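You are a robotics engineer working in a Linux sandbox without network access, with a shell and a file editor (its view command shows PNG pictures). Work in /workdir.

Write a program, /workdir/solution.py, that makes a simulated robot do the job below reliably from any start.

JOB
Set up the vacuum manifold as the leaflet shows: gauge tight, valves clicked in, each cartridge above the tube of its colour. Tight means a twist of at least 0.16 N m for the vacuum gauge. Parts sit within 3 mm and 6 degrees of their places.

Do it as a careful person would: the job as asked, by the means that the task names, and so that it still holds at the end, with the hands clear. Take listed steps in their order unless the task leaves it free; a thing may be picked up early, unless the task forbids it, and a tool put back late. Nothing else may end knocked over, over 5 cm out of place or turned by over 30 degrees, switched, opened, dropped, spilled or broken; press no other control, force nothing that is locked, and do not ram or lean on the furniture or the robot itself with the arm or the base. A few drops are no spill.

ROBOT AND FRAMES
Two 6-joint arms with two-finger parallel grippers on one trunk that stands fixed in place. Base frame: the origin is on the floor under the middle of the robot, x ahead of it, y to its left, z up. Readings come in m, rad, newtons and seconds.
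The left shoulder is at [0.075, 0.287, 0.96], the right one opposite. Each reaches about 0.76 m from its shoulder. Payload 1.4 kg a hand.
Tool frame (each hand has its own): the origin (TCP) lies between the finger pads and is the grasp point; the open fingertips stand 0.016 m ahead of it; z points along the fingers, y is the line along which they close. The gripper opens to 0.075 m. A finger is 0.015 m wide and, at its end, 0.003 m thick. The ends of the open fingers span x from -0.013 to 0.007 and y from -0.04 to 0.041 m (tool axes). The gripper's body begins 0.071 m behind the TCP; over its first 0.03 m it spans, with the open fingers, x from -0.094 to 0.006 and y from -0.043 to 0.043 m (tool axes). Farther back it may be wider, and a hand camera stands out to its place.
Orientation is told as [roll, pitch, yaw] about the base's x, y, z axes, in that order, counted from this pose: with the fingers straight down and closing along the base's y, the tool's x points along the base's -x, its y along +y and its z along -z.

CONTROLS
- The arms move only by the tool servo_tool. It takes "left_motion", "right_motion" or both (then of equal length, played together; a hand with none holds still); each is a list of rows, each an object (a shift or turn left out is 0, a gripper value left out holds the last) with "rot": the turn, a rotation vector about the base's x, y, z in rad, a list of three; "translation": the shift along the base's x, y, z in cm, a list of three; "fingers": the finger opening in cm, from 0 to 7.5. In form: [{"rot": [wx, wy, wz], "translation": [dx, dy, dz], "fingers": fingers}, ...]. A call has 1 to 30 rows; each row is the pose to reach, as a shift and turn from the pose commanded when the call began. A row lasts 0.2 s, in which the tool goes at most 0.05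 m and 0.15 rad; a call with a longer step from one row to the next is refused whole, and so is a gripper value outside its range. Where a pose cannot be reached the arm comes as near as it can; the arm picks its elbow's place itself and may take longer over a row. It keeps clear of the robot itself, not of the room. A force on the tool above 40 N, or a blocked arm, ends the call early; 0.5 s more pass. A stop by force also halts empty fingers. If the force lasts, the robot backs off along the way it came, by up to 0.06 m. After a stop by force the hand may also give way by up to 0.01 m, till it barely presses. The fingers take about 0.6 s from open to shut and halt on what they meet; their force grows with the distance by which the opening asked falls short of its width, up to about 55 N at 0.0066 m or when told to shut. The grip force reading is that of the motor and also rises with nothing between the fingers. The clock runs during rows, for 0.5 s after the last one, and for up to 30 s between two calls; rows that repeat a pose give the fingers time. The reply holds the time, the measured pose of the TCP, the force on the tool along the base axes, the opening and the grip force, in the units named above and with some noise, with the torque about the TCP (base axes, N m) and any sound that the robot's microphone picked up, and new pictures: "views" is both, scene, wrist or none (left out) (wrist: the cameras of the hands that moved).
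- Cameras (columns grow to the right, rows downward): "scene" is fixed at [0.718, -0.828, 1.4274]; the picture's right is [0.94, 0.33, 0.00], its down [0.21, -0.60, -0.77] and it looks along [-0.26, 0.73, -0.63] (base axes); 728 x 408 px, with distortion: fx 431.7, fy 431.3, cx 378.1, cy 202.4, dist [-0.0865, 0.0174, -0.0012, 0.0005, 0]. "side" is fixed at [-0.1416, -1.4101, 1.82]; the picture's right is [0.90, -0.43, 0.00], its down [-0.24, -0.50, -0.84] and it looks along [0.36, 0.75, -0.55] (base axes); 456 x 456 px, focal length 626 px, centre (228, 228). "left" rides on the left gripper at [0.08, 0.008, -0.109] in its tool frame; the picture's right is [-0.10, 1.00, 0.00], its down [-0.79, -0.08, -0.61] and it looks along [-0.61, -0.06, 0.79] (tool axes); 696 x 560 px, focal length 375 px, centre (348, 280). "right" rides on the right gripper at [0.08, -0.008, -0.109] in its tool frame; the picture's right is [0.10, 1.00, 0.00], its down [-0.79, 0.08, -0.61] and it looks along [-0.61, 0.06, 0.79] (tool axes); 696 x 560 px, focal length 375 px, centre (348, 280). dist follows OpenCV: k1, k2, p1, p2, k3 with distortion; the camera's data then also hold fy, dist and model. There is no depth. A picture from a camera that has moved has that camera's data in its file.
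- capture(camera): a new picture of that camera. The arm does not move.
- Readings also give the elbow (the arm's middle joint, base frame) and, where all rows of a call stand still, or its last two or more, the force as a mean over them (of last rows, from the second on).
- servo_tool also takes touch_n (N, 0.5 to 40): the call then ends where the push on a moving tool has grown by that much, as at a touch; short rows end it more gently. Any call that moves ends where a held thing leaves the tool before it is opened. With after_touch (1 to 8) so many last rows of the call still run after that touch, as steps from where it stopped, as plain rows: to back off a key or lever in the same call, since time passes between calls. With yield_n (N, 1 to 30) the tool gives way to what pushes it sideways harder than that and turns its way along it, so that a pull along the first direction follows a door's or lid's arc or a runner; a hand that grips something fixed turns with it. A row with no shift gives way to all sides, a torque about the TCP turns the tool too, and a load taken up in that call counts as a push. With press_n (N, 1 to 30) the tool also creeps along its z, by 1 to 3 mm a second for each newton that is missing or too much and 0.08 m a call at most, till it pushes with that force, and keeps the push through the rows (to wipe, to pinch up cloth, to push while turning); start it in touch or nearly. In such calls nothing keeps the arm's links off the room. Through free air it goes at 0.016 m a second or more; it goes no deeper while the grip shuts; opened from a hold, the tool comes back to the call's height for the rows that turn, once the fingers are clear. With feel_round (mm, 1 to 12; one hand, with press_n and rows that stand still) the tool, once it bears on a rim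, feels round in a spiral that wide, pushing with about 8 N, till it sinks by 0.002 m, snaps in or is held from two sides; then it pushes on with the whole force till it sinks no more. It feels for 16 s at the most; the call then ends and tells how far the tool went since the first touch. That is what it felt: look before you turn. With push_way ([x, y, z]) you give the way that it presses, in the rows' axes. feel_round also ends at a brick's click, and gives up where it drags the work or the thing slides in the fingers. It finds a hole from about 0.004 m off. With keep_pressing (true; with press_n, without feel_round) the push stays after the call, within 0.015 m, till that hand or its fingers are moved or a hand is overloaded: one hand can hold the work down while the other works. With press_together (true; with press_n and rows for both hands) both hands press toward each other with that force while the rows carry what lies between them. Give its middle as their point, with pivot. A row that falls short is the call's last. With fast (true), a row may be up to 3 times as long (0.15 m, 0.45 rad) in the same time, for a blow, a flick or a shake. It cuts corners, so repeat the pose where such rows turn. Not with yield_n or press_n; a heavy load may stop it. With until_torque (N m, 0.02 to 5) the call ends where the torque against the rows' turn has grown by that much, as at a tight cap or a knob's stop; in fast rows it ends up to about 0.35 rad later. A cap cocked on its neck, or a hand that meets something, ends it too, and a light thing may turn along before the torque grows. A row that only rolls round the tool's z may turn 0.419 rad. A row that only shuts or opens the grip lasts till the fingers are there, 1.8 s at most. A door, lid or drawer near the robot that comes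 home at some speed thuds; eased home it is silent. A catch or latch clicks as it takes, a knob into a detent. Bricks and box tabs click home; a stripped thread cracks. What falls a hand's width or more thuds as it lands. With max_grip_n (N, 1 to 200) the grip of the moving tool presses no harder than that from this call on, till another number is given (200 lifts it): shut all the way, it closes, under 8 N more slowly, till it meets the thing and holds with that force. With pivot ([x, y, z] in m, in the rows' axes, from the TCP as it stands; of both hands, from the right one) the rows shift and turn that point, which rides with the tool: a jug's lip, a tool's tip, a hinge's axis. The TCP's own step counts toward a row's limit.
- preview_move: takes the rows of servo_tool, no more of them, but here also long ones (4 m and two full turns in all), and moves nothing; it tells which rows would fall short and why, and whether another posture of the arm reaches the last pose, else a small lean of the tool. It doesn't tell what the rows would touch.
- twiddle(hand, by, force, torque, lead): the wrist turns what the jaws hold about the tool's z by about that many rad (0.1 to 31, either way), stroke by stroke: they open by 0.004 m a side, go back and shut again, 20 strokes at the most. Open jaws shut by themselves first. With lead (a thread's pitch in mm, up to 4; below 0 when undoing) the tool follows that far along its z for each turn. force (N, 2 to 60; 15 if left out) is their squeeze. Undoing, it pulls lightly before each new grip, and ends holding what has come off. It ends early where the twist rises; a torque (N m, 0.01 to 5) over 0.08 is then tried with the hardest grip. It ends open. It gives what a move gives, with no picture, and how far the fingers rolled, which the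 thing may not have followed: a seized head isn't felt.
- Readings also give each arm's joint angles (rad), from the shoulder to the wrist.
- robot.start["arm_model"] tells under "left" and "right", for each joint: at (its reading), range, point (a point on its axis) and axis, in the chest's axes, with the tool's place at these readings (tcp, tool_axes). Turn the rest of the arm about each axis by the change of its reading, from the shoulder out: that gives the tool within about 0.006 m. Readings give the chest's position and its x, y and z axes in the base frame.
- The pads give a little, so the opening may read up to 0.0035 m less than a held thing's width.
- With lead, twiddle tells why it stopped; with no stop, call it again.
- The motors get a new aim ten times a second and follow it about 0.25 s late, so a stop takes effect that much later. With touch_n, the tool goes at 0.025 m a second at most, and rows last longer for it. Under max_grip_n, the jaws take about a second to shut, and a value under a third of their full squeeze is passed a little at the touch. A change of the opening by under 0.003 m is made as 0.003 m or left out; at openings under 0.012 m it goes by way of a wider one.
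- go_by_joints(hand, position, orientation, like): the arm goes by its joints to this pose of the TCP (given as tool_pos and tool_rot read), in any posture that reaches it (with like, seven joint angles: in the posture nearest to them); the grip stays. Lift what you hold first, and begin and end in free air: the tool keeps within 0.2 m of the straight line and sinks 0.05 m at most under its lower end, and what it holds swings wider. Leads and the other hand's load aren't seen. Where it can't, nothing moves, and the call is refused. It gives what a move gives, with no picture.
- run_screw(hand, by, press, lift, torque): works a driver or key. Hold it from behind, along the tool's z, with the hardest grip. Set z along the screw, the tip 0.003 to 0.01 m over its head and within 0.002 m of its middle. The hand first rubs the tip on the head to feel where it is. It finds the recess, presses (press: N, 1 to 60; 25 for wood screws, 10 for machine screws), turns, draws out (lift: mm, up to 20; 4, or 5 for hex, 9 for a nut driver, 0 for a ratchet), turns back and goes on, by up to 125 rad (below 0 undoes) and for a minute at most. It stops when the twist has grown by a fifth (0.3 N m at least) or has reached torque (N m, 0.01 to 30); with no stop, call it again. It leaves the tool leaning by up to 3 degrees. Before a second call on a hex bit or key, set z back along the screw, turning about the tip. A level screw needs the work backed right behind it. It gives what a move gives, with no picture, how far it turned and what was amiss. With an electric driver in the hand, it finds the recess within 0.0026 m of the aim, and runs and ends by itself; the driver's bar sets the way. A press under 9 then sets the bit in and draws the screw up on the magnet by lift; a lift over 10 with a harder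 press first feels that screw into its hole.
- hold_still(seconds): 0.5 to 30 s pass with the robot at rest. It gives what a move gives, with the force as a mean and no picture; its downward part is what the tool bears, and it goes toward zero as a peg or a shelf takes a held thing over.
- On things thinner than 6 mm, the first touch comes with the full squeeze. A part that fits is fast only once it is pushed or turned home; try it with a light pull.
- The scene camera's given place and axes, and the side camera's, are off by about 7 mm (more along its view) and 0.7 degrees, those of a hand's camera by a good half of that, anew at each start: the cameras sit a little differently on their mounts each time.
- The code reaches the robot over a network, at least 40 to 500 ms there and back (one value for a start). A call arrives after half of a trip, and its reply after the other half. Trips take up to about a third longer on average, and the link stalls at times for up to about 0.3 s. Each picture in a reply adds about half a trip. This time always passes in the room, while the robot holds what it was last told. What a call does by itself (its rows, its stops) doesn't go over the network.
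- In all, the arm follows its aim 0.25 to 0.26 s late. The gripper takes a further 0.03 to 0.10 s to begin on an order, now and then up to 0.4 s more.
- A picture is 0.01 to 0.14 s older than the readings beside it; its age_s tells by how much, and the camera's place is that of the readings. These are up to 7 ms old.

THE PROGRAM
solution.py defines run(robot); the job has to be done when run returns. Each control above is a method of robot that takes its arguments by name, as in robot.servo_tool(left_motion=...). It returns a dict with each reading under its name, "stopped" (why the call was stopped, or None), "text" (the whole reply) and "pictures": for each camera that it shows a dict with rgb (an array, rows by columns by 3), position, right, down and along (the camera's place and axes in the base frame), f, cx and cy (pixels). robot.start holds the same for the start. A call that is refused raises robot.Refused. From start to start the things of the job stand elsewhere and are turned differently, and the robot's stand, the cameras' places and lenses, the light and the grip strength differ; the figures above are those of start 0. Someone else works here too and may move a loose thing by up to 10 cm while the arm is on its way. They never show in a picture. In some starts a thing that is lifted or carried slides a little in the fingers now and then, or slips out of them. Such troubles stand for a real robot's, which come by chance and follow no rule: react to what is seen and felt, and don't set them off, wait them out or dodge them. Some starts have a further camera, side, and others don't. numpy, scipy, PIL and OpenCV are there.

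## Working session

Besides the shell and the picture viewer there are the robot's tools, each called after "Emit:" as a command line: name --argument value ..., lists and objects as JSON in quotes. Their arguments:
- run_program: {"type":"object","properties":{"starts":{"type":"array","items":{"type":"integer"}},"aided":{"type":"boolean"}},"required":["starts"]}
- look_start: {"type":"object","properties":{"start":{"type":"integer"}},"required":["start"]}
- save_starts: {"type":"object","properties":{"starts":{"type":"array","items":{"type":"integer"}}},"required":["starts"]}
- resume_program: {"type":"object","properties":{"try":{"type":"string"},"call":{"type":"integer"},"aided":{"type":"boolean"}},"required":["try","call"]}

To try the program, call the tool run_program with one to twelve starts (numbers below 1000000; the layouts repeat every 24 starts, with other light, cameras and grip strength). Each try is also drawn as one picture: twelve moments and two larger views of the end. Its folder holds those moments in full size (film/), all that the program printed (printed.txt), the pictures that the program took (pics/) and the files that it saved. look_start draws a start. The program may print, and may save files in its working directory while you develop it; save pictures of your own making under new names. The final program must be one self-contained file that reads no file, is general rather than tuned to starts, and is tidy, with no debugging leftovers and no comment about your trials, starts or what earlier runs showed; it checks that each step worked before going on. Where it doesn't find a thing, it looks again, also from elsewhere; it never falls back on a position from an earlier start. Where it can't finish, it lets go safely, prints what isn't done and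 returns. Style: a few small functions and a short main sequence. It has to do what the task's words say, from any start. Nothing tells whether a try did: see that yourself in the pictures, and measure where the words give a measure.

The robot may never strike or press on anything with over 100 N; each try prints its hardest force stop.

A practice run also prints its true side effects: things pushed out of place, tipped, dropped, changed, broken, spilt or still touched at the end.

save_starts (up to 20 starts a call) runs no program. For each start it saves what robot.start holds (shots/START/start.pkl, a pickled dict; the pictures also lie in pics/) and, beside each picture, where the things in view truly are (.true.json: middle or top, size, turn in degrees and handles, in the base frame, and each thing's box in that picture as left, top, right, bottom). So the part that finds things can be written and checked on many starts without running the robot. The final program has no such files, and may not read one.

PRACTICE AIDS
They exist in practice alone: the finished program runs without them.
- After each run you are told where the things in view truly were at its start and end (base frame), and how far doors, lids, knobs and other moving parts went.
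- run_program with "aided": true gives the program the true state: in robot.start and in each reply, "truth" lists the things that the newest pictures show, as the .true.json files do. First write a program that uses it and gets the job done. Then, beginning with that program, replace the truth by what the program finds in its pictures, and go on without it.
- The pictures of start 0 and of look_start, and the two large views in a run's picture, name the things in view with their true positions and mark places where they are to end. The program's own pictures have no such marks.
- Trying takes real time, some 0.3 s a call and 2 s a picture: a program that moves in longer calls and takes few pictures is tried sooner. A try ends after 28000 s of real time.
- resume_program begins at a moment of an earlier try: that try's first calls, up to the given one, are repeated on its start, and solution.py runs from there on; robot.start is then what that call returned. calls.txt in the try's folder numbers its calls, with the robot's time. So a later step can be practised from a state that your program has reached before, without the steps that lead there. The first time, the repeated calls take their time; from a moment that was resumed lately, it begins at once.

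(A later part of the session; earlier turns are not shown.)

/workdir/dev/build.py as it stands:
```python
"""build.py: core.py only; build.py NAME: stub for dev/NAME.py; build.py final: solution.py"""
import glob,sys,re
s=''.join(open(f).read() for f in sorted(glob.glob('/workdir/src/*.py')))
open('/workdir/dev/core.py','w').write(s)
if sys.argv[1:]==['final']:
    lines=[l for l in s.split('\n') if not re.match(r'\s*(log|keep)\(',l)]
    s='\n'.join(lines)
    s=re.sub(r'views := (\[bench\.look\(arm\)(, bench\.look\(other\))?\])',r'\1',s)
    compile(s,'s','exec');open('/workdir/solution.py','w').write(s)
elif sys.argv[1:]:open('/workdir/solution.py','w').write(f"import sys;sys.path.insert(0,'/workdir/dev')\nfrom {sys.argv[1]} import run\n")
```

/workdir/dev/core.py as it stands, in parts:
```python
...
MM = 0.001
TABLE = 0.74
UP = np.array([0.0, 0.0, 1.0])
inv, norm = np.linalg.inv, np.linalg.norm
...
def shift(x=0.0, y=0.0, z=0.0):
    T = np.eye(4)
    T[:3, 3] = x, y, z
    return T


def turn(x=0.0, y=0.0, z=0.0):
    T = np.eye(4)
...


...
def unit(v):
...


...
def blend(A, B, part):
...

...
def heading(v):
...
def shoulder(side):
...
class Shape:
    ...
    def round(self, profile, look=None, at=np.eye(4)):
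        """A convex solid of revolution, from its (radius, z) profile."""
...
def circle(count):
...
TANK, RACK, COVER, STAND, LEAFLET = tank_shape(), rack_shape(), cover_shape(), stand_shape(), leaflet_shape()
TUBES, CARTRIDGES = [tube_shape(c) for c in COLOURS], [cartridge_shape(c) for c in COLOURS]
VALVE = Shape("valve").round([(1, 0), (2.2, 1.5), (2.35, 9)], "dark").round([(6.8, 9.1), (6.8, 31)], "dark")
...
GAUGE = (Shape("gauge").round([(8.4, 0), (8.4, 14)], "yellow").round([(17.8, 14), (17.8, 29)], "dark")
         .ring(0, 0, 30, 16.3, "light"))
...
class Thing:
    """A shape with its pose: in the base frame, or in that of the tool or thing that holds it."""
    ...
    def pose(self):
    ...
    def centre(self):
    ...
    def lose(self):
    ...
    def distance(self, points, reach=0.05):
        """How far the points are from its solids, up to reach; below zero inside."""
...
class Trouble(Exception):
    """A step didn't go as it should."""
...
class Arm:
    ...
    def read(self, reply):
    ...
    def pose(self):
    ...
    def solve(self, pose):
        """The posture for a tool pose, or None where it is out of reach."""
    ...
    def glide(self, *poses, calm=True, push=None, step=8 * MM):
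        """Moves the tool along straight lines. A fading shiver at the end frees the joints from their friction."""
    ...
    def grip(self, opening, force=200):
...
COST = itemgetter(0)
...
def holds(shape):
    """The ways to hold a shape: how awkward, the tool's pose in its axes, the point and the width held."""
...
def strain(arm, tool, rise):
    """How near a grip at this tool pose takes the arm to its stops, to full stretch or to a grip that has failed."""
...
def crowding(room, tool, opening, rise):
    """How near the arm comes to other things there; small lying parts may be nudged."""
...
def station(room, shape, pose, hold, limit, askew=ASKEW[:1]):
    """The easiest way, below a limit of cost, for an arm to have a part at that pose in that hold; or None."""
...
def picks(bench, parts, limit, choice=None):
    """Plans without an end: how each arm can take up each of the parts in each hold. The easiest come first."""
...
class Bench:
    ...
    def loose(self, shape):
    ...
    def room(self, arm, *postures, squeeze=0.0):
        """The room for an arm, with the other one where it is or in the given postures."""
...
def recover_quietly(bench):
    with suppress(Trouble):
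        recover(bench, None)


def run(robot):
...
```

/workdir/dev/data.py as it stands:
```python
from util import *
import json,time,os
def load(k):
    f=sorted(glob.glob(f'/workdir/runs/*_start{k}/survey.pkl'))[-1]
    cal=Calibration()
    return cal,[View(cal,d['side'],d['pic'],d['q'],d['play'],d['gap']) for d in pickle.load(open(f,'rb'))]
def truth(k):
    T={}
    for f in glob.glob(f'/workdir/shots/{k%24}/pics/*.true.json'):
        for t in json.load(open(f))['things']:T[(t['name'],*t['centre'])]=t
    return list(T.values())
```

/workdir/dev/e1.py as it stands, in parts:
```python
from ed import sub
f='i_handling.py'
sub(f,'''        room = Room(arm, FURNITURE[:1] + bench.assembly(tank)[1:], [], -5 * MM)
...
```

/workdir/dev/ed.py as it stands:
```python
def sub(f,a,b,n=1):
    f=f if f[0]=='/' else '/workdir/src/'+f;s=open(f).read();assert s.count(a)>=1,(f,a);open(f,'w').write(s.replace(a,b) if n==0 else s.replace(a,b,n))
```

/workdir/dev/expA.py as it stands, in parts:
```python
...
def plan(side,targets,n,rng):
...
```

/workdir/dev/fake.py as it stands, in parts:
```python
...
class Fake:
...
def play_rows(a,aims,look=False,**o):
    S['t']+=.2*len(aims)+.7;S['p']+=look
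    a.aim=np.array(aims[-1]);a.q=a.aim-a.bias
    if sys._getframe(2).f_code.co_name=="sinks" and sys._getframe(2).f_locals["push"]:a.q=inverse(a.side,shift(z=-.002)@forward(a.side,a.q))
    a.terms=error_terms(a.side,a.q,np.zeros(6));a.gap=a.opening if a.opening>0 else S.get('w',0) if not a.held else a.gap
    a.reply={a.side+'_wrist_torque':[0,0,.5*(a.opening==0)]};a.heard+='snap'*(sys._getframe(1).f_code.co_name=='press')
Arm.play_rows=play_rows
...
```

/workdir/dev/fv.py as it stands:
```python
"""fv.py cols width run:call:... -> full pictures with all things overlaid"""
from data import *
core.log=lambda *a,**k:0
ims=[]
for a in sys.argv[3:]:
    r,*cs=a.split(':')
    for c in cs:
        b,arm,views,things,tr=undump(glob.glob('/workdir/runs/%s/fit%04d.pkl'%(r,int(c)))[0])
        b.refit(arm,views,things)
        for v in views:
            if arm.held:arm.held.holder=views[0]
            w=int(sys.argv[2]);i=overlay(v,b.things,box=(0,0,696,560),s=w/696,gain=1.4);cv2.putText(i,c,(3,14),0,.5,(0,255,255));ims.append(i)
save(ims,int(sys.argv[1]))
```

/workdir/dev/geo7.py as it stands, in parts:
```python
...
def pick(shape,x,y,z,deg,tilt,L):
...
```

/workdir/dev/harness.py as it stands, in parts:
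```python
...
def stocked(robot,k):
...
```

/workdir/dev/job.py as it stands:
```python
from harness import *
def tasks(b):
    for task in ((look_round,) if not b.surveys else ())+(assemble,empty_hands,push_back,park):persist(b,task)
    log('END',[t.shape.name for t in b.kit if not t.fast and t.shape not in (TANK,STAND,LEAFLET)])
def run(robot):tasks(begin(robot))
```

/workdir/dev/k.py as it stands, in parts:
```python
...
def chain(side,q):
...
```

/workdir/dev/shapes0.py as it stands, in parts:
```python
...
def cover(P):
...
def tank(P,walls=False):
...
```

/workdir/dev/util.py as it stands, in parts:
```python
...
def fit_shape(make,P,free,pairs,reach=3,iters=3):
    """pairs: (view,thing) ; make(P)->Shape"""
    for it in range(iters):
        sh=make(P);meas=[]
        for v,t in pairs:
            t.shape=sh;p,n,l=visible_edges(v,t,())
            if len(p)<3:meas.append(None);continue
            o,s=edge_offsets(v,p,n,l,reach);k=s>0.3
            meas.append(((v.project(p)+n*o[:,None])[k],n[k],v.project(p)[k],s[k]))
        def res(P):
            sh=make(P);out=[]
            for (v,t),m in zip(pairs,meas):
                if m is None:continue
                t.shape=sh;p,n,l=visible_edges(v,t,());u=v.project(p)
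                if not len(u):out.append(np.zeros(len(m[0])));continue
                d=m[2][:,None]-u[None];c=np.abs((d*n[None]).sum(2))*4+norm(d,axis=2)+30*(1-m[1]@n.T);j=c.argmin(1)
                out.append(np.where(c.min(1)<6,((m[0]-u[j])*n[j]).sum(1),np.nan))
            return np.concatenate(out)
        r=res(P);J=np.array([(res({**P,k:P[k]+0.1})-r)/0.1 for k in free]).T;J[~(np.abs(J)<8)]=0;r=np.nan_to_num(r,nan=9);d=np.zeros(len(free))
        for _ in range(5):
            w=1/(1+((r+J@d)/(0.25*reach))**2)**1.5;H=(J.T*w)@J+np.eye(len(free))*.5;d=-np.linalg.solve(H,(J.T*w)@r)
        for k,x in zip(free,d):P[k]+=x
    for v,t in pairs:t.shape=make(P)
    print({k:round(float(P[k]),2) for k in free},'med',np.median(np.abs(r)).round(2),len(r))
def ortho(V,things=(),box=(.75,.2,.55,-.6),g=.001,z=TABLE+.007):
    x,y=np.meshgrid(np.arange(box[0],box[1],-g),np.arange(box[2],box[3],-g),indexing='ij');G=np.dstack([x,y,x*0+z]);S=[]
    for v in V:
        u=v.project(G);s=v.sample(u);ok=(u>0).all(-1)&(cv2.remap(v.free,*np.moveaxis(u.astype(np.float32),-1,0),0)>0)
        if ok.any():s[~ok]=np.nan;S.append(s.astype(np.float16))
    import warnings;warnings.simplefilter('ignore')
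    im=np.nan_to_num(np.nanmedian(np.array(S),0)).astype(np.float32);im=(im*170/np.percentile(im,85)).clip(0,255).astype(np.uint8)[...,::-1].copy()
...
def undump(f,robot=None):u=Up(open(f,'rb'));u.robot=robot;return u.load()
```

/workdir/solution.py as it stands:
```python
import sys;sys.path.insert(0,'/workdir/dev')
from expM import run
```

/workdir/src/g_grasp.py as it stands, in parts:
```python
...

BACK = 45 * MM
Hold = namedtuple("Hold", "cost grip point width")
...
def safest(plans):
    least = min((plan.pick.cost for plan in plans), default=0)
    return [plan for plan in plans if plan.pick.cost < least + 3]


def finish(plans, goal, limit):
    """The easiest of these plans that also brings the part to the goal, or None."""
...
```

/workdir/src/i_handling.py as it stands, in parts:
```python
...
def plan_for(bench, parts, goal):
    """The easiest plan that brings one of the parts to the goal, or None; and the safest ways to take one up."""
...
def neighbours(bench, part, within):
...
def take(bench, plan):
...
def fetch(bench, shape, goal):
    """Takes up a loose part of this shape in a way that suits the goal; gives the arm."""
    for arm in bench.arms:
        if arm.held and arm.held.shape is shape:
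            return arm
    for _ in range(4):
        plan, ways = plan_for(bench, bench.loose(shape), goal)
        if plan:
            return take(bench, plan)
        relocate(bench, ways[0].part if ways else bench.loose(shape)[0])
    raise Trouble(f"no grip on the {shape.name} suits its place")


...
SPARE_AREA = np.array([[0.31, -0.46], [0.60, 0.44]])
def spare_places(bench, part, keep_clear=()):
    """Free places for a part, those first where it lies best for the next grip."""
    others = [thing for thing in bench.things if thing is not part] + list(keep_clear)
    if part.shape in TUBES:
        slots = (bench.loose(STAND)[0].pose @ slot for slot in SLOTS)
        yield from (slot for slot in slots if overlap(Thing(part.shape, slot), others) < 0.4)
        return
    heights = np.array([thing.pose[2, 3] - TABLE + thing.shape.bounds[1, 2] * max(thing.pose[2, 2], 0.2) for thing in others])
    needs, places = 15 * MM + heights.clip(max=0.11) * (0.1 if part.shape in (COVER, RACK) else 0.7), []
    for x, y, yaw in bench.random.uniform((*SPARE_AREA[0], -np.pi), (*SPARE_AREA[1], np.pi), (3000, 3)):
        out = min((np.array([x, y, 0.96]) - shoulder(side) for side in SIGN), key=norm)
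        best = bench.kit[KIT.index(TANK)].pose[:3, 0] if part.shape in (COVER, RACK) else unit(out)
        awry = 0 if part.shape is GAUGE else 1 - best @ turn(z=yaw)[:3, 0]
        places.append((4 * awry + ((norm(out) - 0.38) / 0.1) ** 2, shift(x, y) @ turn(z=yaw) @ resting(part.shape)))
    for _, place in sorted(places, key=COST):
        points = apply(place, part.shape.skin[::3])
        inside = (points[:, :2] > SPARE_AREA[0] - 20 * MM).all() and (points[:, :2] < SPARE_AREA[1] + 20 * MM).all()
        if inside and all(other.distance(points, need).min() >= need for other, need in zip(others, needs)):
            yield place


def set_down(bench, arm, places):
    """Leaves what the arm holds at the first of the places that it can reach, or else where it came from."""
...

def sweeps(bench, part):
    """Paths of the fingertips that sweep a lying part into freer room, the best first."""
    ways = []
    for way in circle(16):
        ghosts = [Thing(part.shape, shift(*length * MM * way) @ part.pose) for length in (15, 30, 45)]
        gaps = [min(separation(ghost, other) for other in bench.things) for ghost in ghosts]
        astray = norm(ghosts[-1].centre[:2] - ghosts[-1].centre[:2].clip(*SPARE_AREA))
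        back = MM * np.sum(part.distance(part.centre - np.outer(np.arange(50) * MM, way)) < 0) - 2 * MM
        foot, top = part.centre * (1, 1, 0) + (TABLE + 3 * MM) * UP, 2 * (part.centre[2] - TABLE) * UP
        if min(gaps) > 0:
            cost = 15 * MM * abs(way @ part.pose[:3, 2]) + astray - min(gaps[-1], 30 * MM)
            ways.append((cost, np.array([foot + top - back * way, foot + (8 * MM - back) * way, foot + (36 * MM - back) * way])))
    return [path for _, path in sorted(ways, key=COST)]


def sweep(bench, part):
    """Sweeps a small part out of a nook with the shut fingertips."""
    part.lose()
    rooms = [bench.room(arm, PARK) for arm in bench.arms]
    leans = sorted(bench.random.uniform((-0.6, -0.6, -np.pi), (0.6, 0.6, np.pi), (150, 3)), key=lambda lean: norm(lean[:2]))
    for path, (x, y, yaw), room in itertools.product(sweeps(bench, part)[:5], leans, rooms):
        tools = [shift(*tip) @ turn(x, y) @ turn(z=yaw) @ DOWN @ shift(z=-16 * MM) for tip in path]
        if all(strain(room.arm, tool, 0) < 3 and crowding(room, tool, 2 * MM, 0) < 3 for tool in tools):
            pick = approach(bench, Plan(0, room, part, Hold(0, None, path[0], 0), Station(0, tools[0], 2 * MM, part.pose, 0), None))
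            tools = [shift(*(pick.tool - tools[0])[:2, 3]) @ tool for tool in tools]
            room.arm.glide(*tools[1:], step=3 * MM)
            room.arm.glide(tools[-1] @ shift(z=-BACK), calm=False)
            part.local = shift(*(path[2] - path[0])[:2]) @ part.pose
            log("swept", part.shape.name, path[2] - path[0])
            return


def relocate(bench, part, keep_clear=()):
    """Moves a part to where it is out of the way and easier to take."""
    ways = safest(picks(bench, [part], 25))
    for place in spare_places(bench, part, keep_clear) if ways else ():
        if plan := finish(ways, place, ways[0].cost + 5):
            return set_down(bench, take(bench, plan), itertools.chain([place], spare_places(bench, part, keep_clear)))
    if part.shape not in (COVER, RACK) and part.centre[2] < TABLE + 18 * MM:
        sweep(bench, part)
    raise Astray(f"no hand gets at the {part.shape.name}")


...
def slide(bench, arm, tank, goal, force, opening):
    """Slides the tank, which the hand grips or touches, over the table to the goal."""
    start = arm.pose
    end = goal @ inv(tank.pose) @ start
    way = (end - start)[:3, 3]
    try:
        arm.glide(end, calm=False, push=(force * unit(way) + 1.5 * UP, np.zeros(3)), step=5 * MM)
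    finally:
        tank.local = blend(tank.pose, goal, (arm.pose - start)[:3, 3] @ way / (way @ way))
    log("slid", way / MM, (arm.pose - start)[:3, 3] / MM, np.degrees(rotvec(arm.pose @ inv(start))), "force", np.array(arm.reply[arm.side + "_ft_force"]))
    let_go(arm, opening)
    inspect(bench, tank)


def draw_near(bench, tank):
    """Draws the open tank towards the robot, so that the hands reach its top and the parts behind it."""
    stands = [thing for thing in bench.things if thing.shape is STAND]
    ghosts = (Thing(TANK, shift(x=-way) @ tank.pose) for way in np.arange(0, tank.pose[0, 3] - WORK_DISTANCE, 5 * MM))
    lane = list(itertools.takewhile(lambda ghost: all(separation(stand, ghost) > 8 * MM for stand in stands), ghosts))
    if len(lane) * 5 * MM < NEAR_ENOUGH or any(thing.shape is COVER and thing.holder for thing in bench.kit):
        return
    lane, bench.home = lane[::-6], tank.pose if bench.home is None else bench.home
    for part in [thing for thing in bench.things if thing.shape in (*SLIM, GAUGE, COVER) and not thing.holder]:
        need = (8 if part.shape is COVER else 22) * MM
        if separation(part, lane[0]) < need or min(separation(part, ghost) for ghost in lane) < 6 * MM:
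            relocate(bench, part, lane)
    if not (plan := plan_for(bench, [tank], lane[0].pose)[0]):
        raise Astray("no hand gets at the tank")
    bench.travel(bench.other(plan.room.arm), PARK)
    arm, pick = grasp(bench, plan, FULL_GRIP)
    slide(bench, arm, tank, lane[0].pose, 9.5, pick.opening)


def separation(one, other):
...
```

View /workdir/v/a.png

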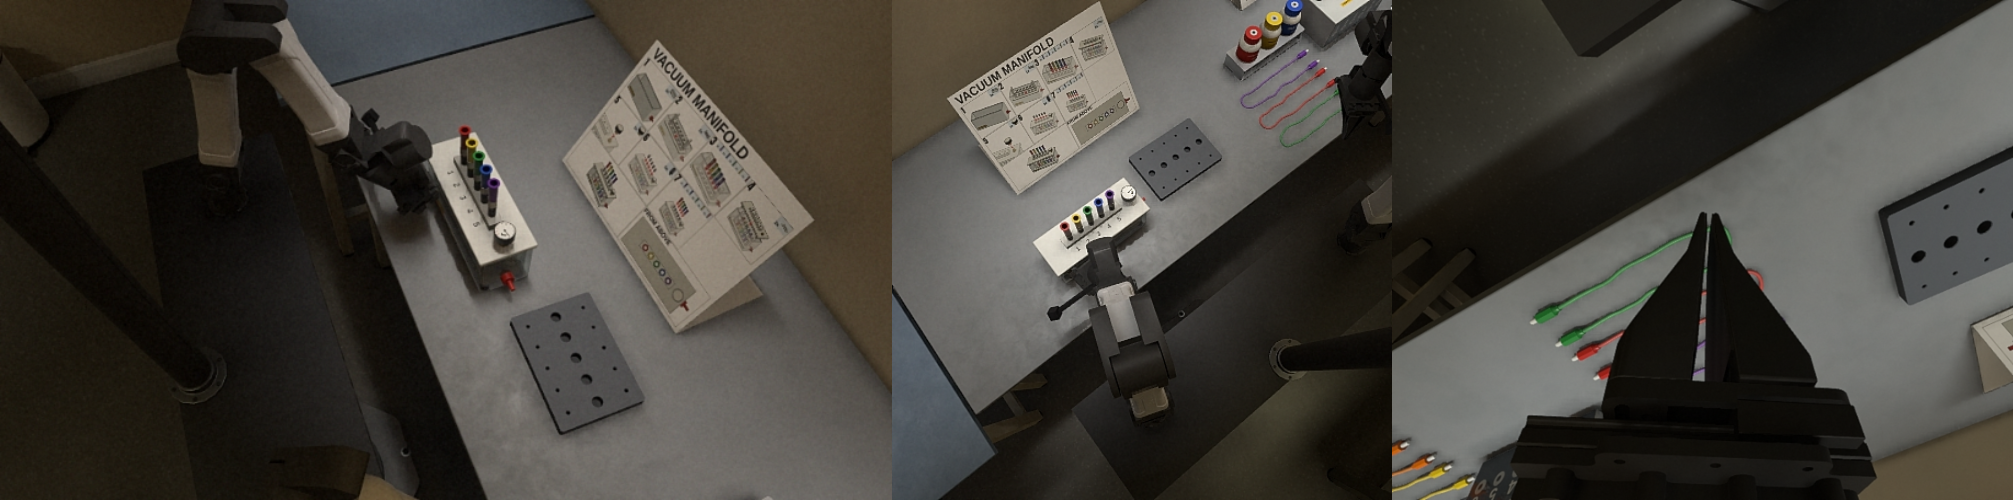

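```bash
cd /workdir/dev; python3 - <<'E'
from ed import sub
sub('i_handling.py','''    try:
        arm.glide(end, calm=False, push=(force * unit(way) + 1.5 * UP, np.zeros(3)), step=5 * MM)
    finally:
        tank.local = blend(tank.pose, goal, (arm.pose - start)[:3, 3] @ way / (way @ way))
''','''    with suppress(Trouble):
        arm.glide(end, calm=False, push=(force * unit(way) + 1.5 * UP, np.zeros(3)), step=3 * MM)
    tank.local = blend(tank.pose, goal, (arm.pose - start)[:3, 3] @ way / (way @ way))
''')
E
python3 build.py; cd ..; cut -c1-200 runs/036_start12/log.txt | sed 's/^\[\([0-9]*\) \([0-9]*s\) [0-9]*s [0-9]*s\]/\1/' | awk '$1>=800 && $1<=936' | cut -c1-110; cd dev; export OMP_NUM_THREADS=1; python3 fv.py 3 640 036_start12:808:862:916:926:933:981
```

```text
800   press 25
801    heard: snap
801 pressed True [-0.9 1 -2.7] 12.5
806 seated valve True 0.99 75 [0.045 0.687 0.126] [-0.442 0.419 -0]
806 CHECKPOINT mount valve
806 plan valve right 0 [459.7 -175 757.1] 0 0
808 spot 0.95 58 [0.609 0.512 -0] [-0 -0 -0.712]
810   settle [-0.583 -0.129 -0.135]
812 swept valve [0.025 0.025 -0.014]
812 TROUBLE Astray no hand gets at the valve @ relocate<fetch<mount<assemble<persist
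860 found blue cartridge 0.84 [0.362 -0.197 0.749] 0.042 [-6.5 4.8 -1.4]
860 found valve 0.78 [0.465 -0.17 0.747] -0 [-25.2 -24.8 -0.1]
860 stock 23 missing ()
860 CHECKPOINT mount valve
860 plan valve right 0 [460.4 -174 756.8] 0 0
862 spot 0.98 56 [-0.399 0.405 0] [0 0 -0.497]
864   settle [-0.445 0.144 0.405]
866 swept valve [0.025 0.025 -0.014]
866 TROUBLE Astray no hand gets at the valve @ relocate<fetch<mount<assemble<persist
914 found valve 0.96 [0.471 -0.16 0.747] -0 [-18.5 -15.8 -0.1]
914 stock 23 missing ()
914 CHECKPOINT mount valve
914 plan valve right 10.68 [0 0 21] 0.62 8.87
916 spot 1 29 [-1.3 1.4 0] [0.001 0.001 -0.805]
918   settle [4.4 -11.2 12.5]
919   settle [0.7 3.3 -0.3]
920   settle [0.3 3.3 -0.4]
921 grip 24 [1.1 2.9 -1.8]
924 TROUBLE Trouble the grip on the valve failed @ grasp<take<fetch<mount<assemble<persist
924 CHECKPOINT mount valve
924 plan valve right 12.39 [0 0 21] 0.62 8.5
926 spot 1 33 [2.8 -1.4 -0] [0 0.001 0.817]
928   settle [3.8 -11.6 17.1]
929   settle [3.7 -11 16.8]
930   settle [3.3 -10.3 16.1]
931 TROUBLE Trouble something holds the right arm back @ settle<approach<grasp<take<fetch<mount<assemble<persi
931 CHECKPOINT mount valve
931 plan valve right 7.97 [0 0 21] 1.65 6.21
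933 spot 1 61 [-0.3 1.2 -0] [-0 -0 0.993]
935   settle [0.296 0.518 0.474]
936 grip 13 [-0.621 0.343 0.354]
```

View /workdir/v/a.png

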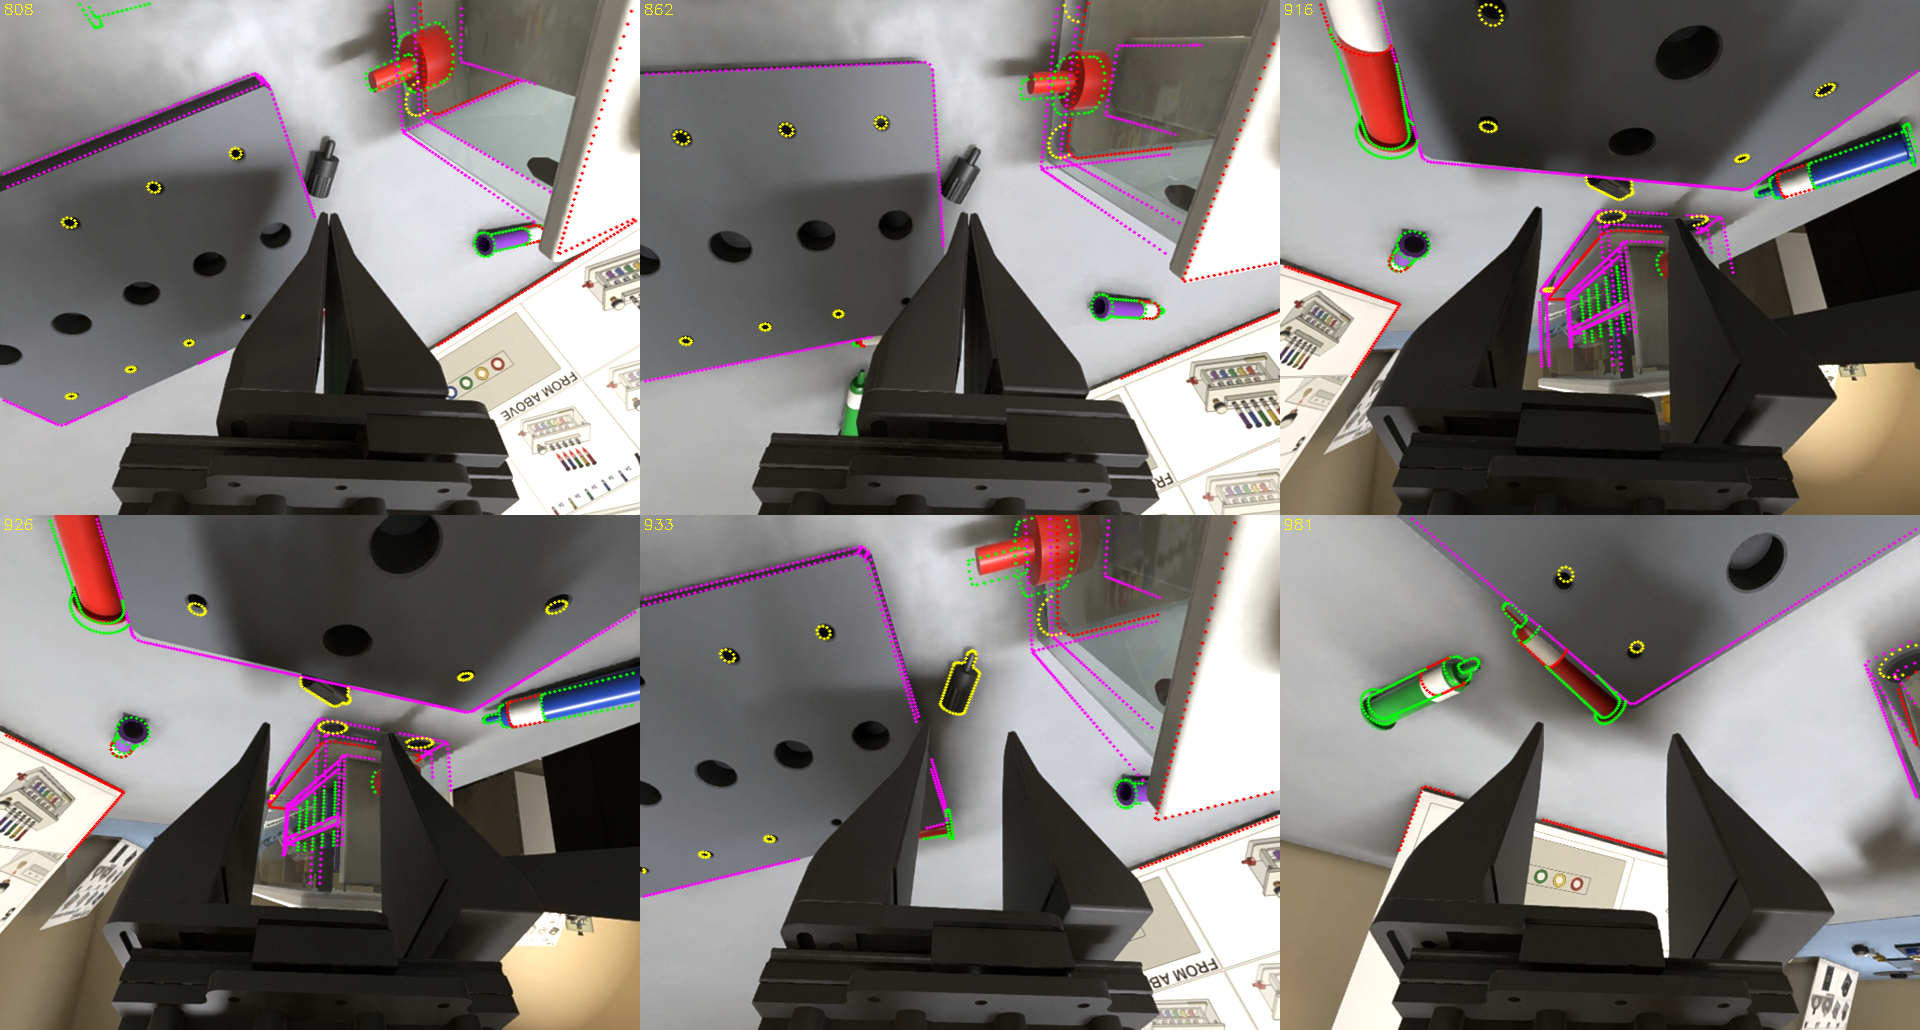

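```bash
cd /workdir/dev; cat > e1.py <<'E'
from ed import sub
s=open('/workdir/src/i_handling.py').read()
a=s.index('def sweeps(');b=s.index('def sweep(')
s=s[:a]+'''def sweeps(bench, part):
    """Paths of the fingertips that sweep a lying part into freer room, the best first.

    They come down behind it or, where it lies along a wall, wedge in between.
    """
    ways, foot, top = [], part.centre * (1, 1, 0) + (TABLE + 2 * MM) * UP, 2 * (part.centre[2] - TABLE) * UP
    for way in circle(16):
        ghosts = [Thing(part.shape, shift(*length * MM * way) @ part.pose) for length in (15, 30, 45)]
        gaps = [min(separation(ghost, other) for other in bench.things) for ghost in ghosts]
        astray, endwise = norm(ghosts[-1].centre[:2] - ghosts[-1].centre[:2].clip(*SPARE_AREA)), abs(way @ part.pose[:3, 2])
        back = foot - way * MM * np.sum(part.distance(part.centre - np.outer(np.arange(50) * MM, way)) < 0)
        cost = 10 * MM * (endwise + bench.random.random()) + astray - min(gaps[-1], 30 * MM)
        for extra, above, below in ((0, -7, -7), (20 * MM, 1, 5))[:(min(gaps) > 0) * (1 + (endwise < 0.5))]:
            path = np.array([back + top + above * MM * way, back + below * MM * way, back + 38 * MM * way])
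            if min(thing.distance(path).min() for thing in bench.things) > 2 * MM:
                ways.append((cost + extra, path))
    return [path for _, path in sorted(ways, key=COST)]


'''+s[b:]
open('/workdir/src/i_handling.py','w').write(s)
f='i_handling.py'
sub(f,'sweeps(bench, part)[:5]','sweeps(bench, part)[:8]')
sub(f,'''            room.arm.glide(*tools[1:], step=3 * MM)
''','''            room.arm.glide(tools[1], push=(-UP, np.zeros(3)), step=3 * MM)
            room.arm.glide(tools[2], step=3 * MM)
''')
E
python3 e1.py; python3 build.py; export OMP_NUM_THREADS=1; (timeout 570 python3 fake.py 12 1 2 8 > f1.txt 2>&1 & timeout 570 python3 fake.py 9 10 13 15 > f2.txt 2>&1; wait; cat f1.txt f2.txt)
```

```text
12 raR0 T6 T6 taL0 sim 73 pics 7 cpu 1
1 raR0 T6 T6 taL0 sim 72 pics 7 cpu 1
2 raL0 T6 T6 taR0 sim 68 pics 7 cpu 1
8 raL0 T6 T6 caR3 v vaR1 v taL0 sim 118 pics 13 cpu 7
9 raR0 T6 T6 caR2 v taR0 sim 95 pics 10 cpu 10
10 raL0 T6 T6 caL2 v taL0 sim 103 pics 10 cpu 4
13 raL0 T6 T6 taL0 sim 67 pics 7 cpu 1
15 raL0 T6 T6 taL0 sim 68 pics 7 cpu 1
```

```bash
cd /workdir/dev; sed -i "s/a.reply={a.side+'_wrist_torque'/a.reply={a.side+'_ft_force':[0,0,0],a.side+'_wrist_torque'/" fake.py; export OMP_NUM_THREADS=1; (timeout 570 python3 fake.py 12 1 2 8 > f1.txt 2>&1 & timeout 570 python3 fake.py 9 10 13 15 > f2.txt 2>&1; wait; cat f1.txt f2.txt)
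```

```text
12 raR0 T6 T6 taL0 tuR0 tuR0 tuR0 tuR0 tuR0 coL1 v coL2 gaL0 S21/10 vaR2 vaL0F34 vaR2 vaR2 v vaR7 vaR10 v vaR4 vaR0F33 vaR16(7:st) v vaR3 vaR0F34 caR0 SWEPT[ 0.    -0.045 -0.018] 
   !!no hand gets at the red cartridge @relocate<fetch<mount
 caR0 SWEPT[ 0.     0.045 -0.018] 
   !!no hand gets at the red cartridge @relocate<fetch<mount
 caR0 SWEPT[ 0.    -0.045 -0.018] 
   !!no hand gets at the red cartridge @relocate<fetch<mount
 caR0 SWEPT[ 0.     0.045 -0.018] 
   !!no hand gets at the red cartridge @relocate<fetch<mount
 sim 961 pics 106 cpu 112
1 raR0 T6 T6 taL0 tuR0 tuR0 tuR0 tuR0 tuR0 coL2 gaR1 (noway0) S17/6 vaR4 vaL0F34 vaR4 vaL0F34 vaR4 v vaR5 vaR4 v vaR5 v vaR2 v vaR2 v 
   !!no grip on the valve suits its place @fetch<mount
 vaR2 v vaR2 v vaR2 v vaR3 v 
   !!no grip on the valve suits its place @fetch<mount
 vaR4 v vaR2 v vaR3 v vaR2 v 
   !!no grip on the valve suits its place @fetch<mount
 vaR6 v vaR3 v vaR5 v vaR3 v 
   !!no grip on the valve suits its place @fetch<mount
 sim 1021 pics 126 cpu 113
2 raL0 T6 T6 taR0 tuR1 tuR0 tuR0 tuR0 tuR0 coL10 gaL1 S17/6 vaL2 vaR2 vaL0F34 vaR2 v vaR3 vaL0F34 vaL8 v vaL3 v vaL4 vaL0F34 vaR8 v vaR2 vaL0F34 caL7 v caL2 caR3 caR2 caR1 caR2 taR0 taL0 sim 1257 pics 146 cpu 136
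8 raL0 T6 T6 caR3 v vaR1 v taL0 tuR0 tuR0 tuR0 tuR0 tuR0 coL1 gaL0 S18/7 vaR2 vaL0F34 vaR3 vaL0F34 vaR5 vaL0F34 vaR2 v vaR2 v vaR2 v vaR2 v 
   !!no grip on the valve suits its place @fetch<mount
 vaR4 vaL0F34 vaR7 v vaR2 v vaR5 v vaR4 v 
   !!no grip on the valve suits its place @fetch<mount
 vaR2 v vaR1 v vaR4 caL6(4:) caR2 caR4 v caR2 caR3 caR4 v caR2 taL0 taL0 taR0 sim 1513 pics 176 cpu 117
9 raR0 T6 T6 caR2 v taR0 tuR0 tuR0 tuR0 tuR0 tuR0 coL2 v coL2 gaL0 S16/5 vaR2 vaL0F34 vaR2 vaR0F33 vaR2 vaR0F34 vaR5(3:st) vaR0F34 vaL6 v vaL3 vaR0F34 caR4 caR2 caR6 v caL1 caR1 caR1 taL0 taR0 sim 1267 pics 146 cpu 87
10 raL0 T6 T6 caL2 v taL0 tuR0 tuR0 tuR0 tuR0 tuR0 coL2 gaL0 S23/12 vaR1 vaL0F34 vaR1 vaL0F34 vaL2 vaL0F34 vaR2 v vaR1 v vaR3 vaL0F34 vaR6(4:st,ca) vaL0F34 caR9 caR2 caR4 caL2 caR1 taL0 taL0 taR0 sim 1317 pics 146 cpu 75
13 raL0 T6 T6 taL0 tuR1 tuL0 tuR0 tuR0 tuR0 coL2 gaL0 S23/12 vaR1 vaL0F34 vaR2 vaL0F34 vaR2 vaL0F34 vaR7 v vaR3 vaL0F34 vaR9 v vaR3 vaL0F34 caL4 caR0 caR10(6:) v caR2 caR1 caR2 taL0 taL1 sim 1256 pics 143 cpu 98
15 raL0 T6 T6 taL0 tuR1 tuL0 tuR0 tuR0 tuR0 coL1 gaL0 S23/12 vaR1 vaL0F34 vaR2 vaL0F34 vaR2 vaL0F34 vaR2 v vaR3 vaL0F34 vaR8 v vaR4 vaR0F33 caL2 caR4 v caR1 caR3 caR1 caR5 taL0 taL1 sim 1274 pics 143 cpu 106
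```

```bash
cd /workdir/dev; export OMP_NUM_THREADS=1; cat > t1.py <<'E'
from data import *
core.log=lambda *a,**k:0
for k in (1,8):
  b,_=undump(f'fail{k}.pkl');cover=[t for t in b.kit if t.shape is COVER][0]
  n=sum(t.shape is VALVE and t.fast for t in b.kit);goal=cover.pose@shift(PLACES[n]*MM,0,.042)
  print(k,n,goal[:3,3].round(3),[(t.centre[:2].round(2),round(np.degrees(heading(t.pose[:3,2])))) for t in b.loose(VALVE)])
  for arm in b.arms:
    room=b.room(arm,PARK)
    print(arm.side,[(round(np.degrees(np.arctan2(-h.grip[0,2],-h.grip[2,2]))),round(h.cost,1),round(s.cost,1)) for h in holds(VALVE) if (s:=station(room,VALVE,goal,h,20))])
  print([(p.room.arm.side[0],round(np.degrees(np.arctan2(-p.hold.grip[0,2],-p.hold.grip[2,2]))),round(p.pick.cost,1)) for p in picks(b,b.loose(VALVE),10) if p.hold.width<.02])
E
python3 t1.py | sed 's/np.float64//g'
```

```text
1 3 [ 0.402 -0.024  0.865] [(array([ 0.56, -0.2 ]), -58), (array([ 0.48, -0.44]), -18)]
left [(-55, 0.6, (1.0)), (-65, 0.9, (0.9)), (-75, 1.1, (1.4)), (55, 0.6, (1.4)), (-40, 0.3, (0.3)), (-30, 0.2, (0.3)), (-20, 0.1, (0.3)), (-10, 0.0, (13.2)), (10, 0.0, (2.6)), (20, 0.1, (2.2)), (30, 0.2, (1.4)), (40, 0.3, (1.2))]
right [(-55, 0.6, (1.1)), (-65, 0.9, (1.0)), (-75, 1.1, (2.4)), (55, 0.6, (1.5)), (-40, 0.3, (0.3)), (-30, 0.2, (0.3)), (-20, 0.1, (0.2)), (-10, 0.0, (0.8)), (0, 0.0, (11.0)), (10, 0.0, (1.7)), (20, 0.1, (1.0)), (30, 0.2, (0.8)), (40, 0.3, (1.3))]
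[('r', -105, (0.1)), ('r', -90, (0.8)), ('r', -120, (0.1)), ('r', -130, (0.1)), ('r', 55, (4.9)), ('r', 70, (4.8)), ('r', -90, (4.7)), ('r', 90, (5.0)), ('r', -105, (4.6)), ('r', -75, (6.0)), ('r', -120, (4.6)), ('r', -130, (4.3)), ('r', 110, (6.1))]
8 3 [0.405 0.028 0.865] [(array([ 0.35, -0.28]), -172), (array([ 0.44, -0.39]), -34)]
left [(-55, 0.6, (1.1)), (-65, 0.9, (0.9)), (-75, 1.1, (4.7)), (55, 0.6, (1.0)), (-40, 0.3, (0.3)), (-30, 0.2, (0.3)), (-20, 0.1, (0.3)), (-10, 0.0, (0.6)), (0, 0.0, (2.1)), (10, 0.0, (1.0)), (20, 0.1, (0.8)), (30, 0.2, (0.8)), (40, 0.3, (0.8))]
right [(-55, 0.6, (0.9)), (-65, 0.9, (1.0)), (-75, 1.1, (1.2)), (55, 0.6, (1.8)), (-40, 0.3, (0.2)), (-30, 0.2, (0.2)), (-20, 0.1, (0.3)), (10, 0.0, (3.1)), (20, 0.1, (1.3)), (30, 0.2, (1.0)), (40, 0.3, (1.6))]
[('r', -90, (0.2)), ('r', -105, (0.1)), ('r', -75, (1.7)), ('r', -120, (0.1)), ('r', 90, (2.0)), ('r', -130, (0.2)), ('r', 70, (2.8)), ('r', 110, (2.3))]
```

```bash
cd /workdir/dev; cat > e1.py <<'E'
from ed import sub
s=open('/workdir/src/i_handling.py').read()
a=s.index('def relocate(');b=s.index('    if part.shape not in (COVER, RACK) and part.centre[2]')
s=s[:a]+'''def relocate(bench, part, goal=None, keep_clear=()):
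    """Moves a part to where it is out of the way, and easy to take for its goal."""
    def suits(plan):
        return goal is None or finish(picks(bench, [Thing(part.shape, plan.put.part)], SAFE), goal, 12)

    ways = safest(picks(bench, [part], 25))
    plans = (finish(ways, place, ways[0].cost + 5) for place in spare_places(bench, part, keep_clear) if ways)
    plans, others = itertools.tee(itertools.islice(filter(None, plans), 25))
    if plan := next(filter(suits, plans), None) or next(others, None):
        return set_down(bench, take(bench, plan), itertools.chain([plan.put.part], spare_places(bench, part, keep_clear)))
'''+s[b:]
open('/workdir/src/i_handling.py','w').write(s)
f='i_handling.py'
sub(f,'bench.loose(shape)[0])\n    raise','bench.loose(shape)[0], goal)\n    raise')
sub(f,'relocate(bench, part, lane)','relocate(bench, part, keep_clear=lane)')
sub('g_grasp.py','least + 3]','least + SAFE]')
sub('g_grasp.py','BACK = 45 * MM','BACK, SAFE = 45 * MM, 3.5')
sub(f,'''        awry = 0 if part.shape is GAUGE else 1 - best @ turn(z=yaw)[:3, 0]
''','''        along = best @ turn(z=yaw)[:3, 0]
        awry = 0 if part.shape is GAUGE else 1 - (along if part.shape is COVER else max(along, -0.9 * along))
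''')
sub(f,'for length in (15, 30, 45)]','for length in (15, 30, 45, 80)]')
sub(f,'norm(ghosts[-1].centre[:2] - ghosts[-1].centre[:2].clip(*SPARE_AREA))','norm(ghosts[2].centre[:2] - ghosts[2].centre[:2].clip(*SPARE_AREA))')
sub(f,'- min(gaps[-1], 30 * MM)','- np.clip(gaps[2:], 0, 30 * MM).mean()')
sub(f,'((0, -7, -7), (20 * MM, 1, 5))[:(min(gaps) > 0)','((0, -7, -7), (10 * MM, 2.5, 6))[:(min(gaps[:3]) > -MM)')
sub(f,'for thing in bench.things) > 2 * MM:','for thing in bench.things) > MM:')
E
python3 e1.py; python3 build.py; export OMP_NUM_THREADS=1; (timeout 570 python3 fake.py 12 1 16 17 > f1.txt 2>&1 & timeout 570 python3 fake.py 8 18 20 21 > f2.txt 2>&1; wait; cat f1.txt f2.txt)
```

```text
12 raR0 T6 T6 taL0 tuR0 tuR0 tuR0 tuR0 tuR0 coL1 v coL2 gaL0 S21/10 vaR2 vaL0F34 vaR2 vaR2 v vaR7 vaR10 v vaR4 vaR0F33 vaR16(7:st) v vaR3 vaR0F34 caR0 SWEPT[ 0.     0.045 -0.018] 
   !!no hand gets at the red cartridge @relocate<fetch<mount
 caR4 caR4 caR3 v caR2 caR1 caR2 taR1 taL1 taL0 sim 1297 pics 147 cpu 130
1 raR0 T6 T6 taL0 tuR0 tuR0 tuR0 tuR0 tuR0 coL2 gaR1 (noway0) S17/6 vaR4 vaL0F34 vaR4 vaL0F34 vaR2 v vaR2 vaR4 v vaR4 v vaL1 vaR0F34 vaR12(3:ca) v vaR1 vaR0F34 caR1 caR2 caR3 caR2 v caR6 caR4 taR1 taL0 sim 1276 pics 146 cpu 132
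16 raR0 T6 T6 vaL4 v taL0 tuR0 tuR0 tuR0 tuR0 tuR0 coL2 gaR0 S22/11 vaR1 vaR0F33 vaR2 vaR0F34 vaR2 vaR0F34 vaR3 vaR0F34 vaL3 vaR0F34 caR1 caR5 caR2 caR1 (noway0) (noway0) caR1 taL1 taL0 sim 1189 pics 137 cpu 73
17 raR0 T6 T6 caR4 v vaL3 v taL0 tuR0 tuR0 tuR0 tuR0 tuR0 coL3 gaL0 S17/6 vaR1 vaL0F34 vaR2 vaL0F34 vaL2 v vaL3 vaL0F34 vaR3 v vaR3 vaR0F33 vaR10 v vaR3 vaR0F34 caR3 caR3 caL4 caR3 caR3 taL1 taL1 taR0 sim 1313 pics 152 cpu 95
8 raL0 T6 T6 caR3 v vaR1 v taL0 tuR0 tuR0 tuR0 tuR0 tuR0 coL1 gaL0 S18/7 vaR2 vaL0F34 vaR3 vaL0F34 vaR5 vaL0F34 vaR2 v vaR2 vaL0F34 vaR7 v vaR4 caL6(4:) caR2 caR4 v caR1 caR3 caR4 v caR2 taL0 taL0 taR0 sim 1333 pics 152 cpu 94
18 raL0 T6 T6 vaR4 v taR0 tuR0 tuR0 tuR0 tuR0 tuR0 coL1 gaL0 S17/6 vaR1 vaL0F34 vaR2 vaL0F34 vaR2 vaL0F34 vaR4 vaL0F34 vaR2 v vaR4 vaR0F34 caR3 v caR1 caR1 caL1 caR3 caR1 taL0 taL0 sim 1251 pics 143 cpu 82
20 raL0 T6 T6 taR0 tuR0 tuR0 tuR0 tuR0 tuR0 coL5 v coL2 gaL0 S16/5 vaL1 vaL4 vaL0F34 vaL4 (noway0) (noway0) (noway0) 
   !!the left arm finds no free way @travel<line_up<insert<mount
 v vaL1 vaR0F34 vaR4 v vaL2 vaR0F34 vaR3 v vaR2 vaR0F34 caR3 caR1 caR7(4:ca) v caR1 caR3 (noway2) caR1 taR2 taL1 taL0 sim 1286 pics 149 cpu 94
21 raL0 T6 T6 taL0 tuR0 tuR0 tuR0 tuR0 tuR0 coL2 v coL6(4:ga) gaL0 S18/7 vaR1 vaL0F34 vaR2 vaL0F34 vaR5 vaL0F34 vaR5 v vaR3 vaR0F33 vaR16(14:ca) v vaR6 caR1 caR5 v caR1 caR7 v caR2 caR3 caR1 taL0 taL0 taR0 taL0 taL0 sim 1395 pics 155 cpu 101
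```

```bash
cd /workdir/dev; cat > e1.py <<'E'
from ed import sub
s=open('/workdir/src/i_handling.py').read()
a=s.index('    for _ in range(4):\n        plan, ways = plan_for');b=s.index('    raise Trouble(f"no grip on the')
s=s[:a]+'''    for _ in range(5):
        plan, ways = plan_for(bench, bench.loose(shape), goal)
        part = ways[0].part if ways else bench.loose(shape)[0]
        near = [thing for thing in neighbours(bench, part, 25 * MM) if thing.shape in (*CARTRIDGES, VALVE, GAUGE)]
        if all(way.pick.cost > 5 for way in ways) and (easier := picks(bench, near, 7)):
            relocate(bench, easier[0].part)
        elif plan:
            return take(bench, plan)
        else:
            relocate(bench, part, goal)
'''+s[b:]
open('/workdir/src/i_handling.py','w').write(s)
E
python3 e1.py; python3 build.py; export OMP_NUM_THREADS=1; (timeout 570 python3 fake.py 21 22 3 > f1.txt 2>&1 & timeout 570 python3 fake.py 23 5 7 > f2.txt 2>&1; wait; cat f1.txt f2.txt); df -h /workdir | tail -1; du -sh ../runs
```

```text
21 raL0 T6 T6 taL0 tuR0 tuR0 tuR0 tuR0 tuR0 coL2 v coL6(4:ga) gaL0 S18/7 vaR1 vaL0F34 vaR2 vaL0F34 vaR5 vaL0F34 vaR5 v vaR3 vaR0F33 caL9(5:va) v vaR17(14:) v vaR7 caR1 caR5 v caR1 caL2 caR3 caR1 taL0 taL0 taR0 taL0 taL0 sim 1409 pics 155 cpu 114
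22 raL0 T6 T6 vaL3 v vaR1 v taL1 tuR0 tuR0 tuR0 tuR0 tuR0 coL4(4:) gaL0 S18/7 vaR2 vaL0F34 vaL3 vaL0F34 vaR5 vaR3 v vaR4 caL9(7:va) v vaR19(15:) v vaR2 vaR0F34 caR4 caR2 caR4 v caR2 caL2 caR5 taR1 taL1 taR0 taL0 sim 1374 pics 152 cpu 96
3 raL0 T6 T6 taL0 tuR0 tuR0 tuR0 tuR0 tuR0 coL1 v coL1 gaL0 (noway1) (noway0) S18/7 vaR2 vaL0F34 vaR2 vaL0F34 vaR4 vaL0F34 vaL8 v vaL6 vaR8(6:) vaR0F33 caR3 v caR1 caR3 caR4 v caR3 caR5 caR1 taL0 taL0 taR0 sim 1298 pics 146 cpu 125
23 raL0 T6 T6 vaR1 v taL0 tuR0 tuR0 tuR0 tuR0 tuR0 coL2 gaL0 S18/7 vaL1 vaR2 vaL0F34 vaR3 vaL0F34 vaR3 v vaR2 vaR0F33 vaL7 v vaL4 vaR0F33 caR2 caR3 v caR1 caR1 caL3 v caL2 caR2 taL0 taL0 taR0 sim 1329 pics 149 cpu 122
5 raR0 T6 T6 caR1 v vaL3 v taR1 tuR0 tuR0 tuR0 tuR0 tuR0 coL2 gaL0 S18/7 vaR2 vaL0F34 vaR2 vaR0F33 vaL7 vaL0F34 vaR4 v vaR4 vaR13(11:) vaR0F34 caR2 caR3 caR3 v caR3 caL5 caR4 taR1 taL1 taR0 taL0 sim 1332 pics 151 cpu 90
7 raL0 T6 T6 vaL2 v vaR2 v taL0 tuR1 tuR1 tuR0 tuR0 tuR0 coL2 gaL0 S23/12 vaR1 vaL0F34 vaR2 vaL0F34 vaL2 vaR3 vaL0F34 vaR8(5:st) vaL0F34 caR1 caR4 caR2 caR1 caR2 taL0 taL0 taR0 taL0 sim 1297 pics 143 cpu 88
/dev/vda        252G   15G   67G  19% /
12G	../runs
```

```bash
cd /workdir/dev; export OMP_NUM_THREADS=1; cat > t1.py <<'E'
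from harness import *
from fake import Fake
core.log=lambda *a,**k:0
for k in range(24):
  b=stocked(Fake(k),k);tank=b.loose(TANK)[0];tank.local=shift(.403-tank.pose[0,3])@tank.pose
  cover=b.loose(COVER)[0];cover.holder,cover.local=tank,shift(z=.083)
  for t in b.kit:
    if t.shape in (RACK,*TUBES,GAUGE):t.lose()
  leaf=b.loose(LEAFLET)[0]
  for p in b.things:
    if p.shape in (VALVE,*CARTRIDGES) and min(norm(p.centre-shoulder(s)) for s in SIGN)>.62:
      W=sorted(picks(b,[p],40),key=lambda w:w.pick.cost)
      s='%d %s %s yaw %d d %.3f leaf %d '%(k,p.shape.name[-9:][:3],p.centre[:2].round(3),np.degrees(heading(p.pose[:3,2])),min(norm(p.centre-shoulder(s)) for s in SIGN),separation(p,leaf)/MM)
      if not W:print(s,'NONE');continue
      w=W[0];a=w.room.arm;T=w.pick.tool;st=strain(a,T,.025);cr=crowding(w.room,T,w.pick.opening,.025)
      if w.pick.cost>3:print(s,a.side[0],'cost %.1f strain %.1f crowd %.1f askew %.1f'%(w.pick.cost,st,cr,w.pick.cost-st-cr),'hold %.1f'%w.hold.cost,a.solve(T).round(2),T[:3,2].round(2),flush=True)
E
timeout 570 python3 t1.py
```

```text
3 val [0.606 0.004] yaw -175 d 0.657 leaf 50  r cost 6.7 strain 0.7 crowd 2.1 askew 3.8 hold 0.6 [ 0.45  1.3   0.74  0.51  1.38 -0.02] [ 0.42  0.41 -0.81]
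5 val [ 0.69  -0.118] yaw -111 d 0.690 leaf 50  r cost 11.0 strain 1.0 crowd 1.3 askew 8.7 hold 1.1 [0.18 1.29 0.87 0.38 1.49 1.84] [ 0.54  0.19 -0.82]
6 car [ 0.634 -0.042] yaw 96 d 0.664 leaf 50  r cost 3.0 strain 0.4 crowd 0.2 askew 2.4 hold 3.4 [ 0.32  1.22  0.92  0.43  1.05 -1.07] [ 0.29  0.62 -0.73]
6 val [ 0.604 -0.09 ] yaw 111 d 0.621 leaf 50  r cost 4.2 strain 0.4 crowd 1.4 askew 2.4 hold 8.9 [0.42 1.21 0.85 0.62 1.82 0.46] [ 0.5  -0.05 -0.87]
13 car [0.621 0.078] yaw 75 d 0.639 leaf 13  l cost 3.2 strain 0.9 crowd 0.0 askew 2.4 hold 0.6 [ 0.31  1.28  0.76  0.67  1.1  -1.25] [ 0.22 -0.55 -0.81]
21 car [ 0.651 -0.027] yaw -23 d 0.684 leaf 50  r cost 3.1 strain 1.2 crowd 0.1 askew 1.8 hold 3.9 [0.48 1.37 0.67 0.44 1.96 0.86] [ 0.69 -0.07 -0.72]
21 val [ 0.694 -0.059] yaw -89 d 0.711 leaf 35  r cost 16.1 strain 4.9 crowd 2.5 askew 8.6 hold 1.1 [0.3  1.4  0.67 0.47 1.61 2.02] [ 0.56  0.14 -0.82]
22 car [0.645 0.076] yaw 76 d 0.661 leaf 50  l cost 5.8 strain 0.6 crowd 0.5 askew 4.6 hold 0.6 [ 0.32  1.28  0.82  0.48  1.16 -1.24] [ 0.35 -0.53 -0.77]
22 val [0.644 0.013] yaw -42 d 0.685 leaf 50  r cost 12.7 strain 2.9 crowd 2.7 askew 7.1 hold 2.5 [ 0.6   1.46  0.58  0.5   1.78 -1.77] [ 0.59  0.14 -0.8 ]
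```

```bash
cd /workdir; rm -rf runs/00* runs/01* runs/02*/pics 2>/dev/null; python3 dev/build.py job; cat solution.py; ls runs | wc -l
```

```text
import sys;sys.path.insert(0,'/workdir/dev')
from job import run
39
```

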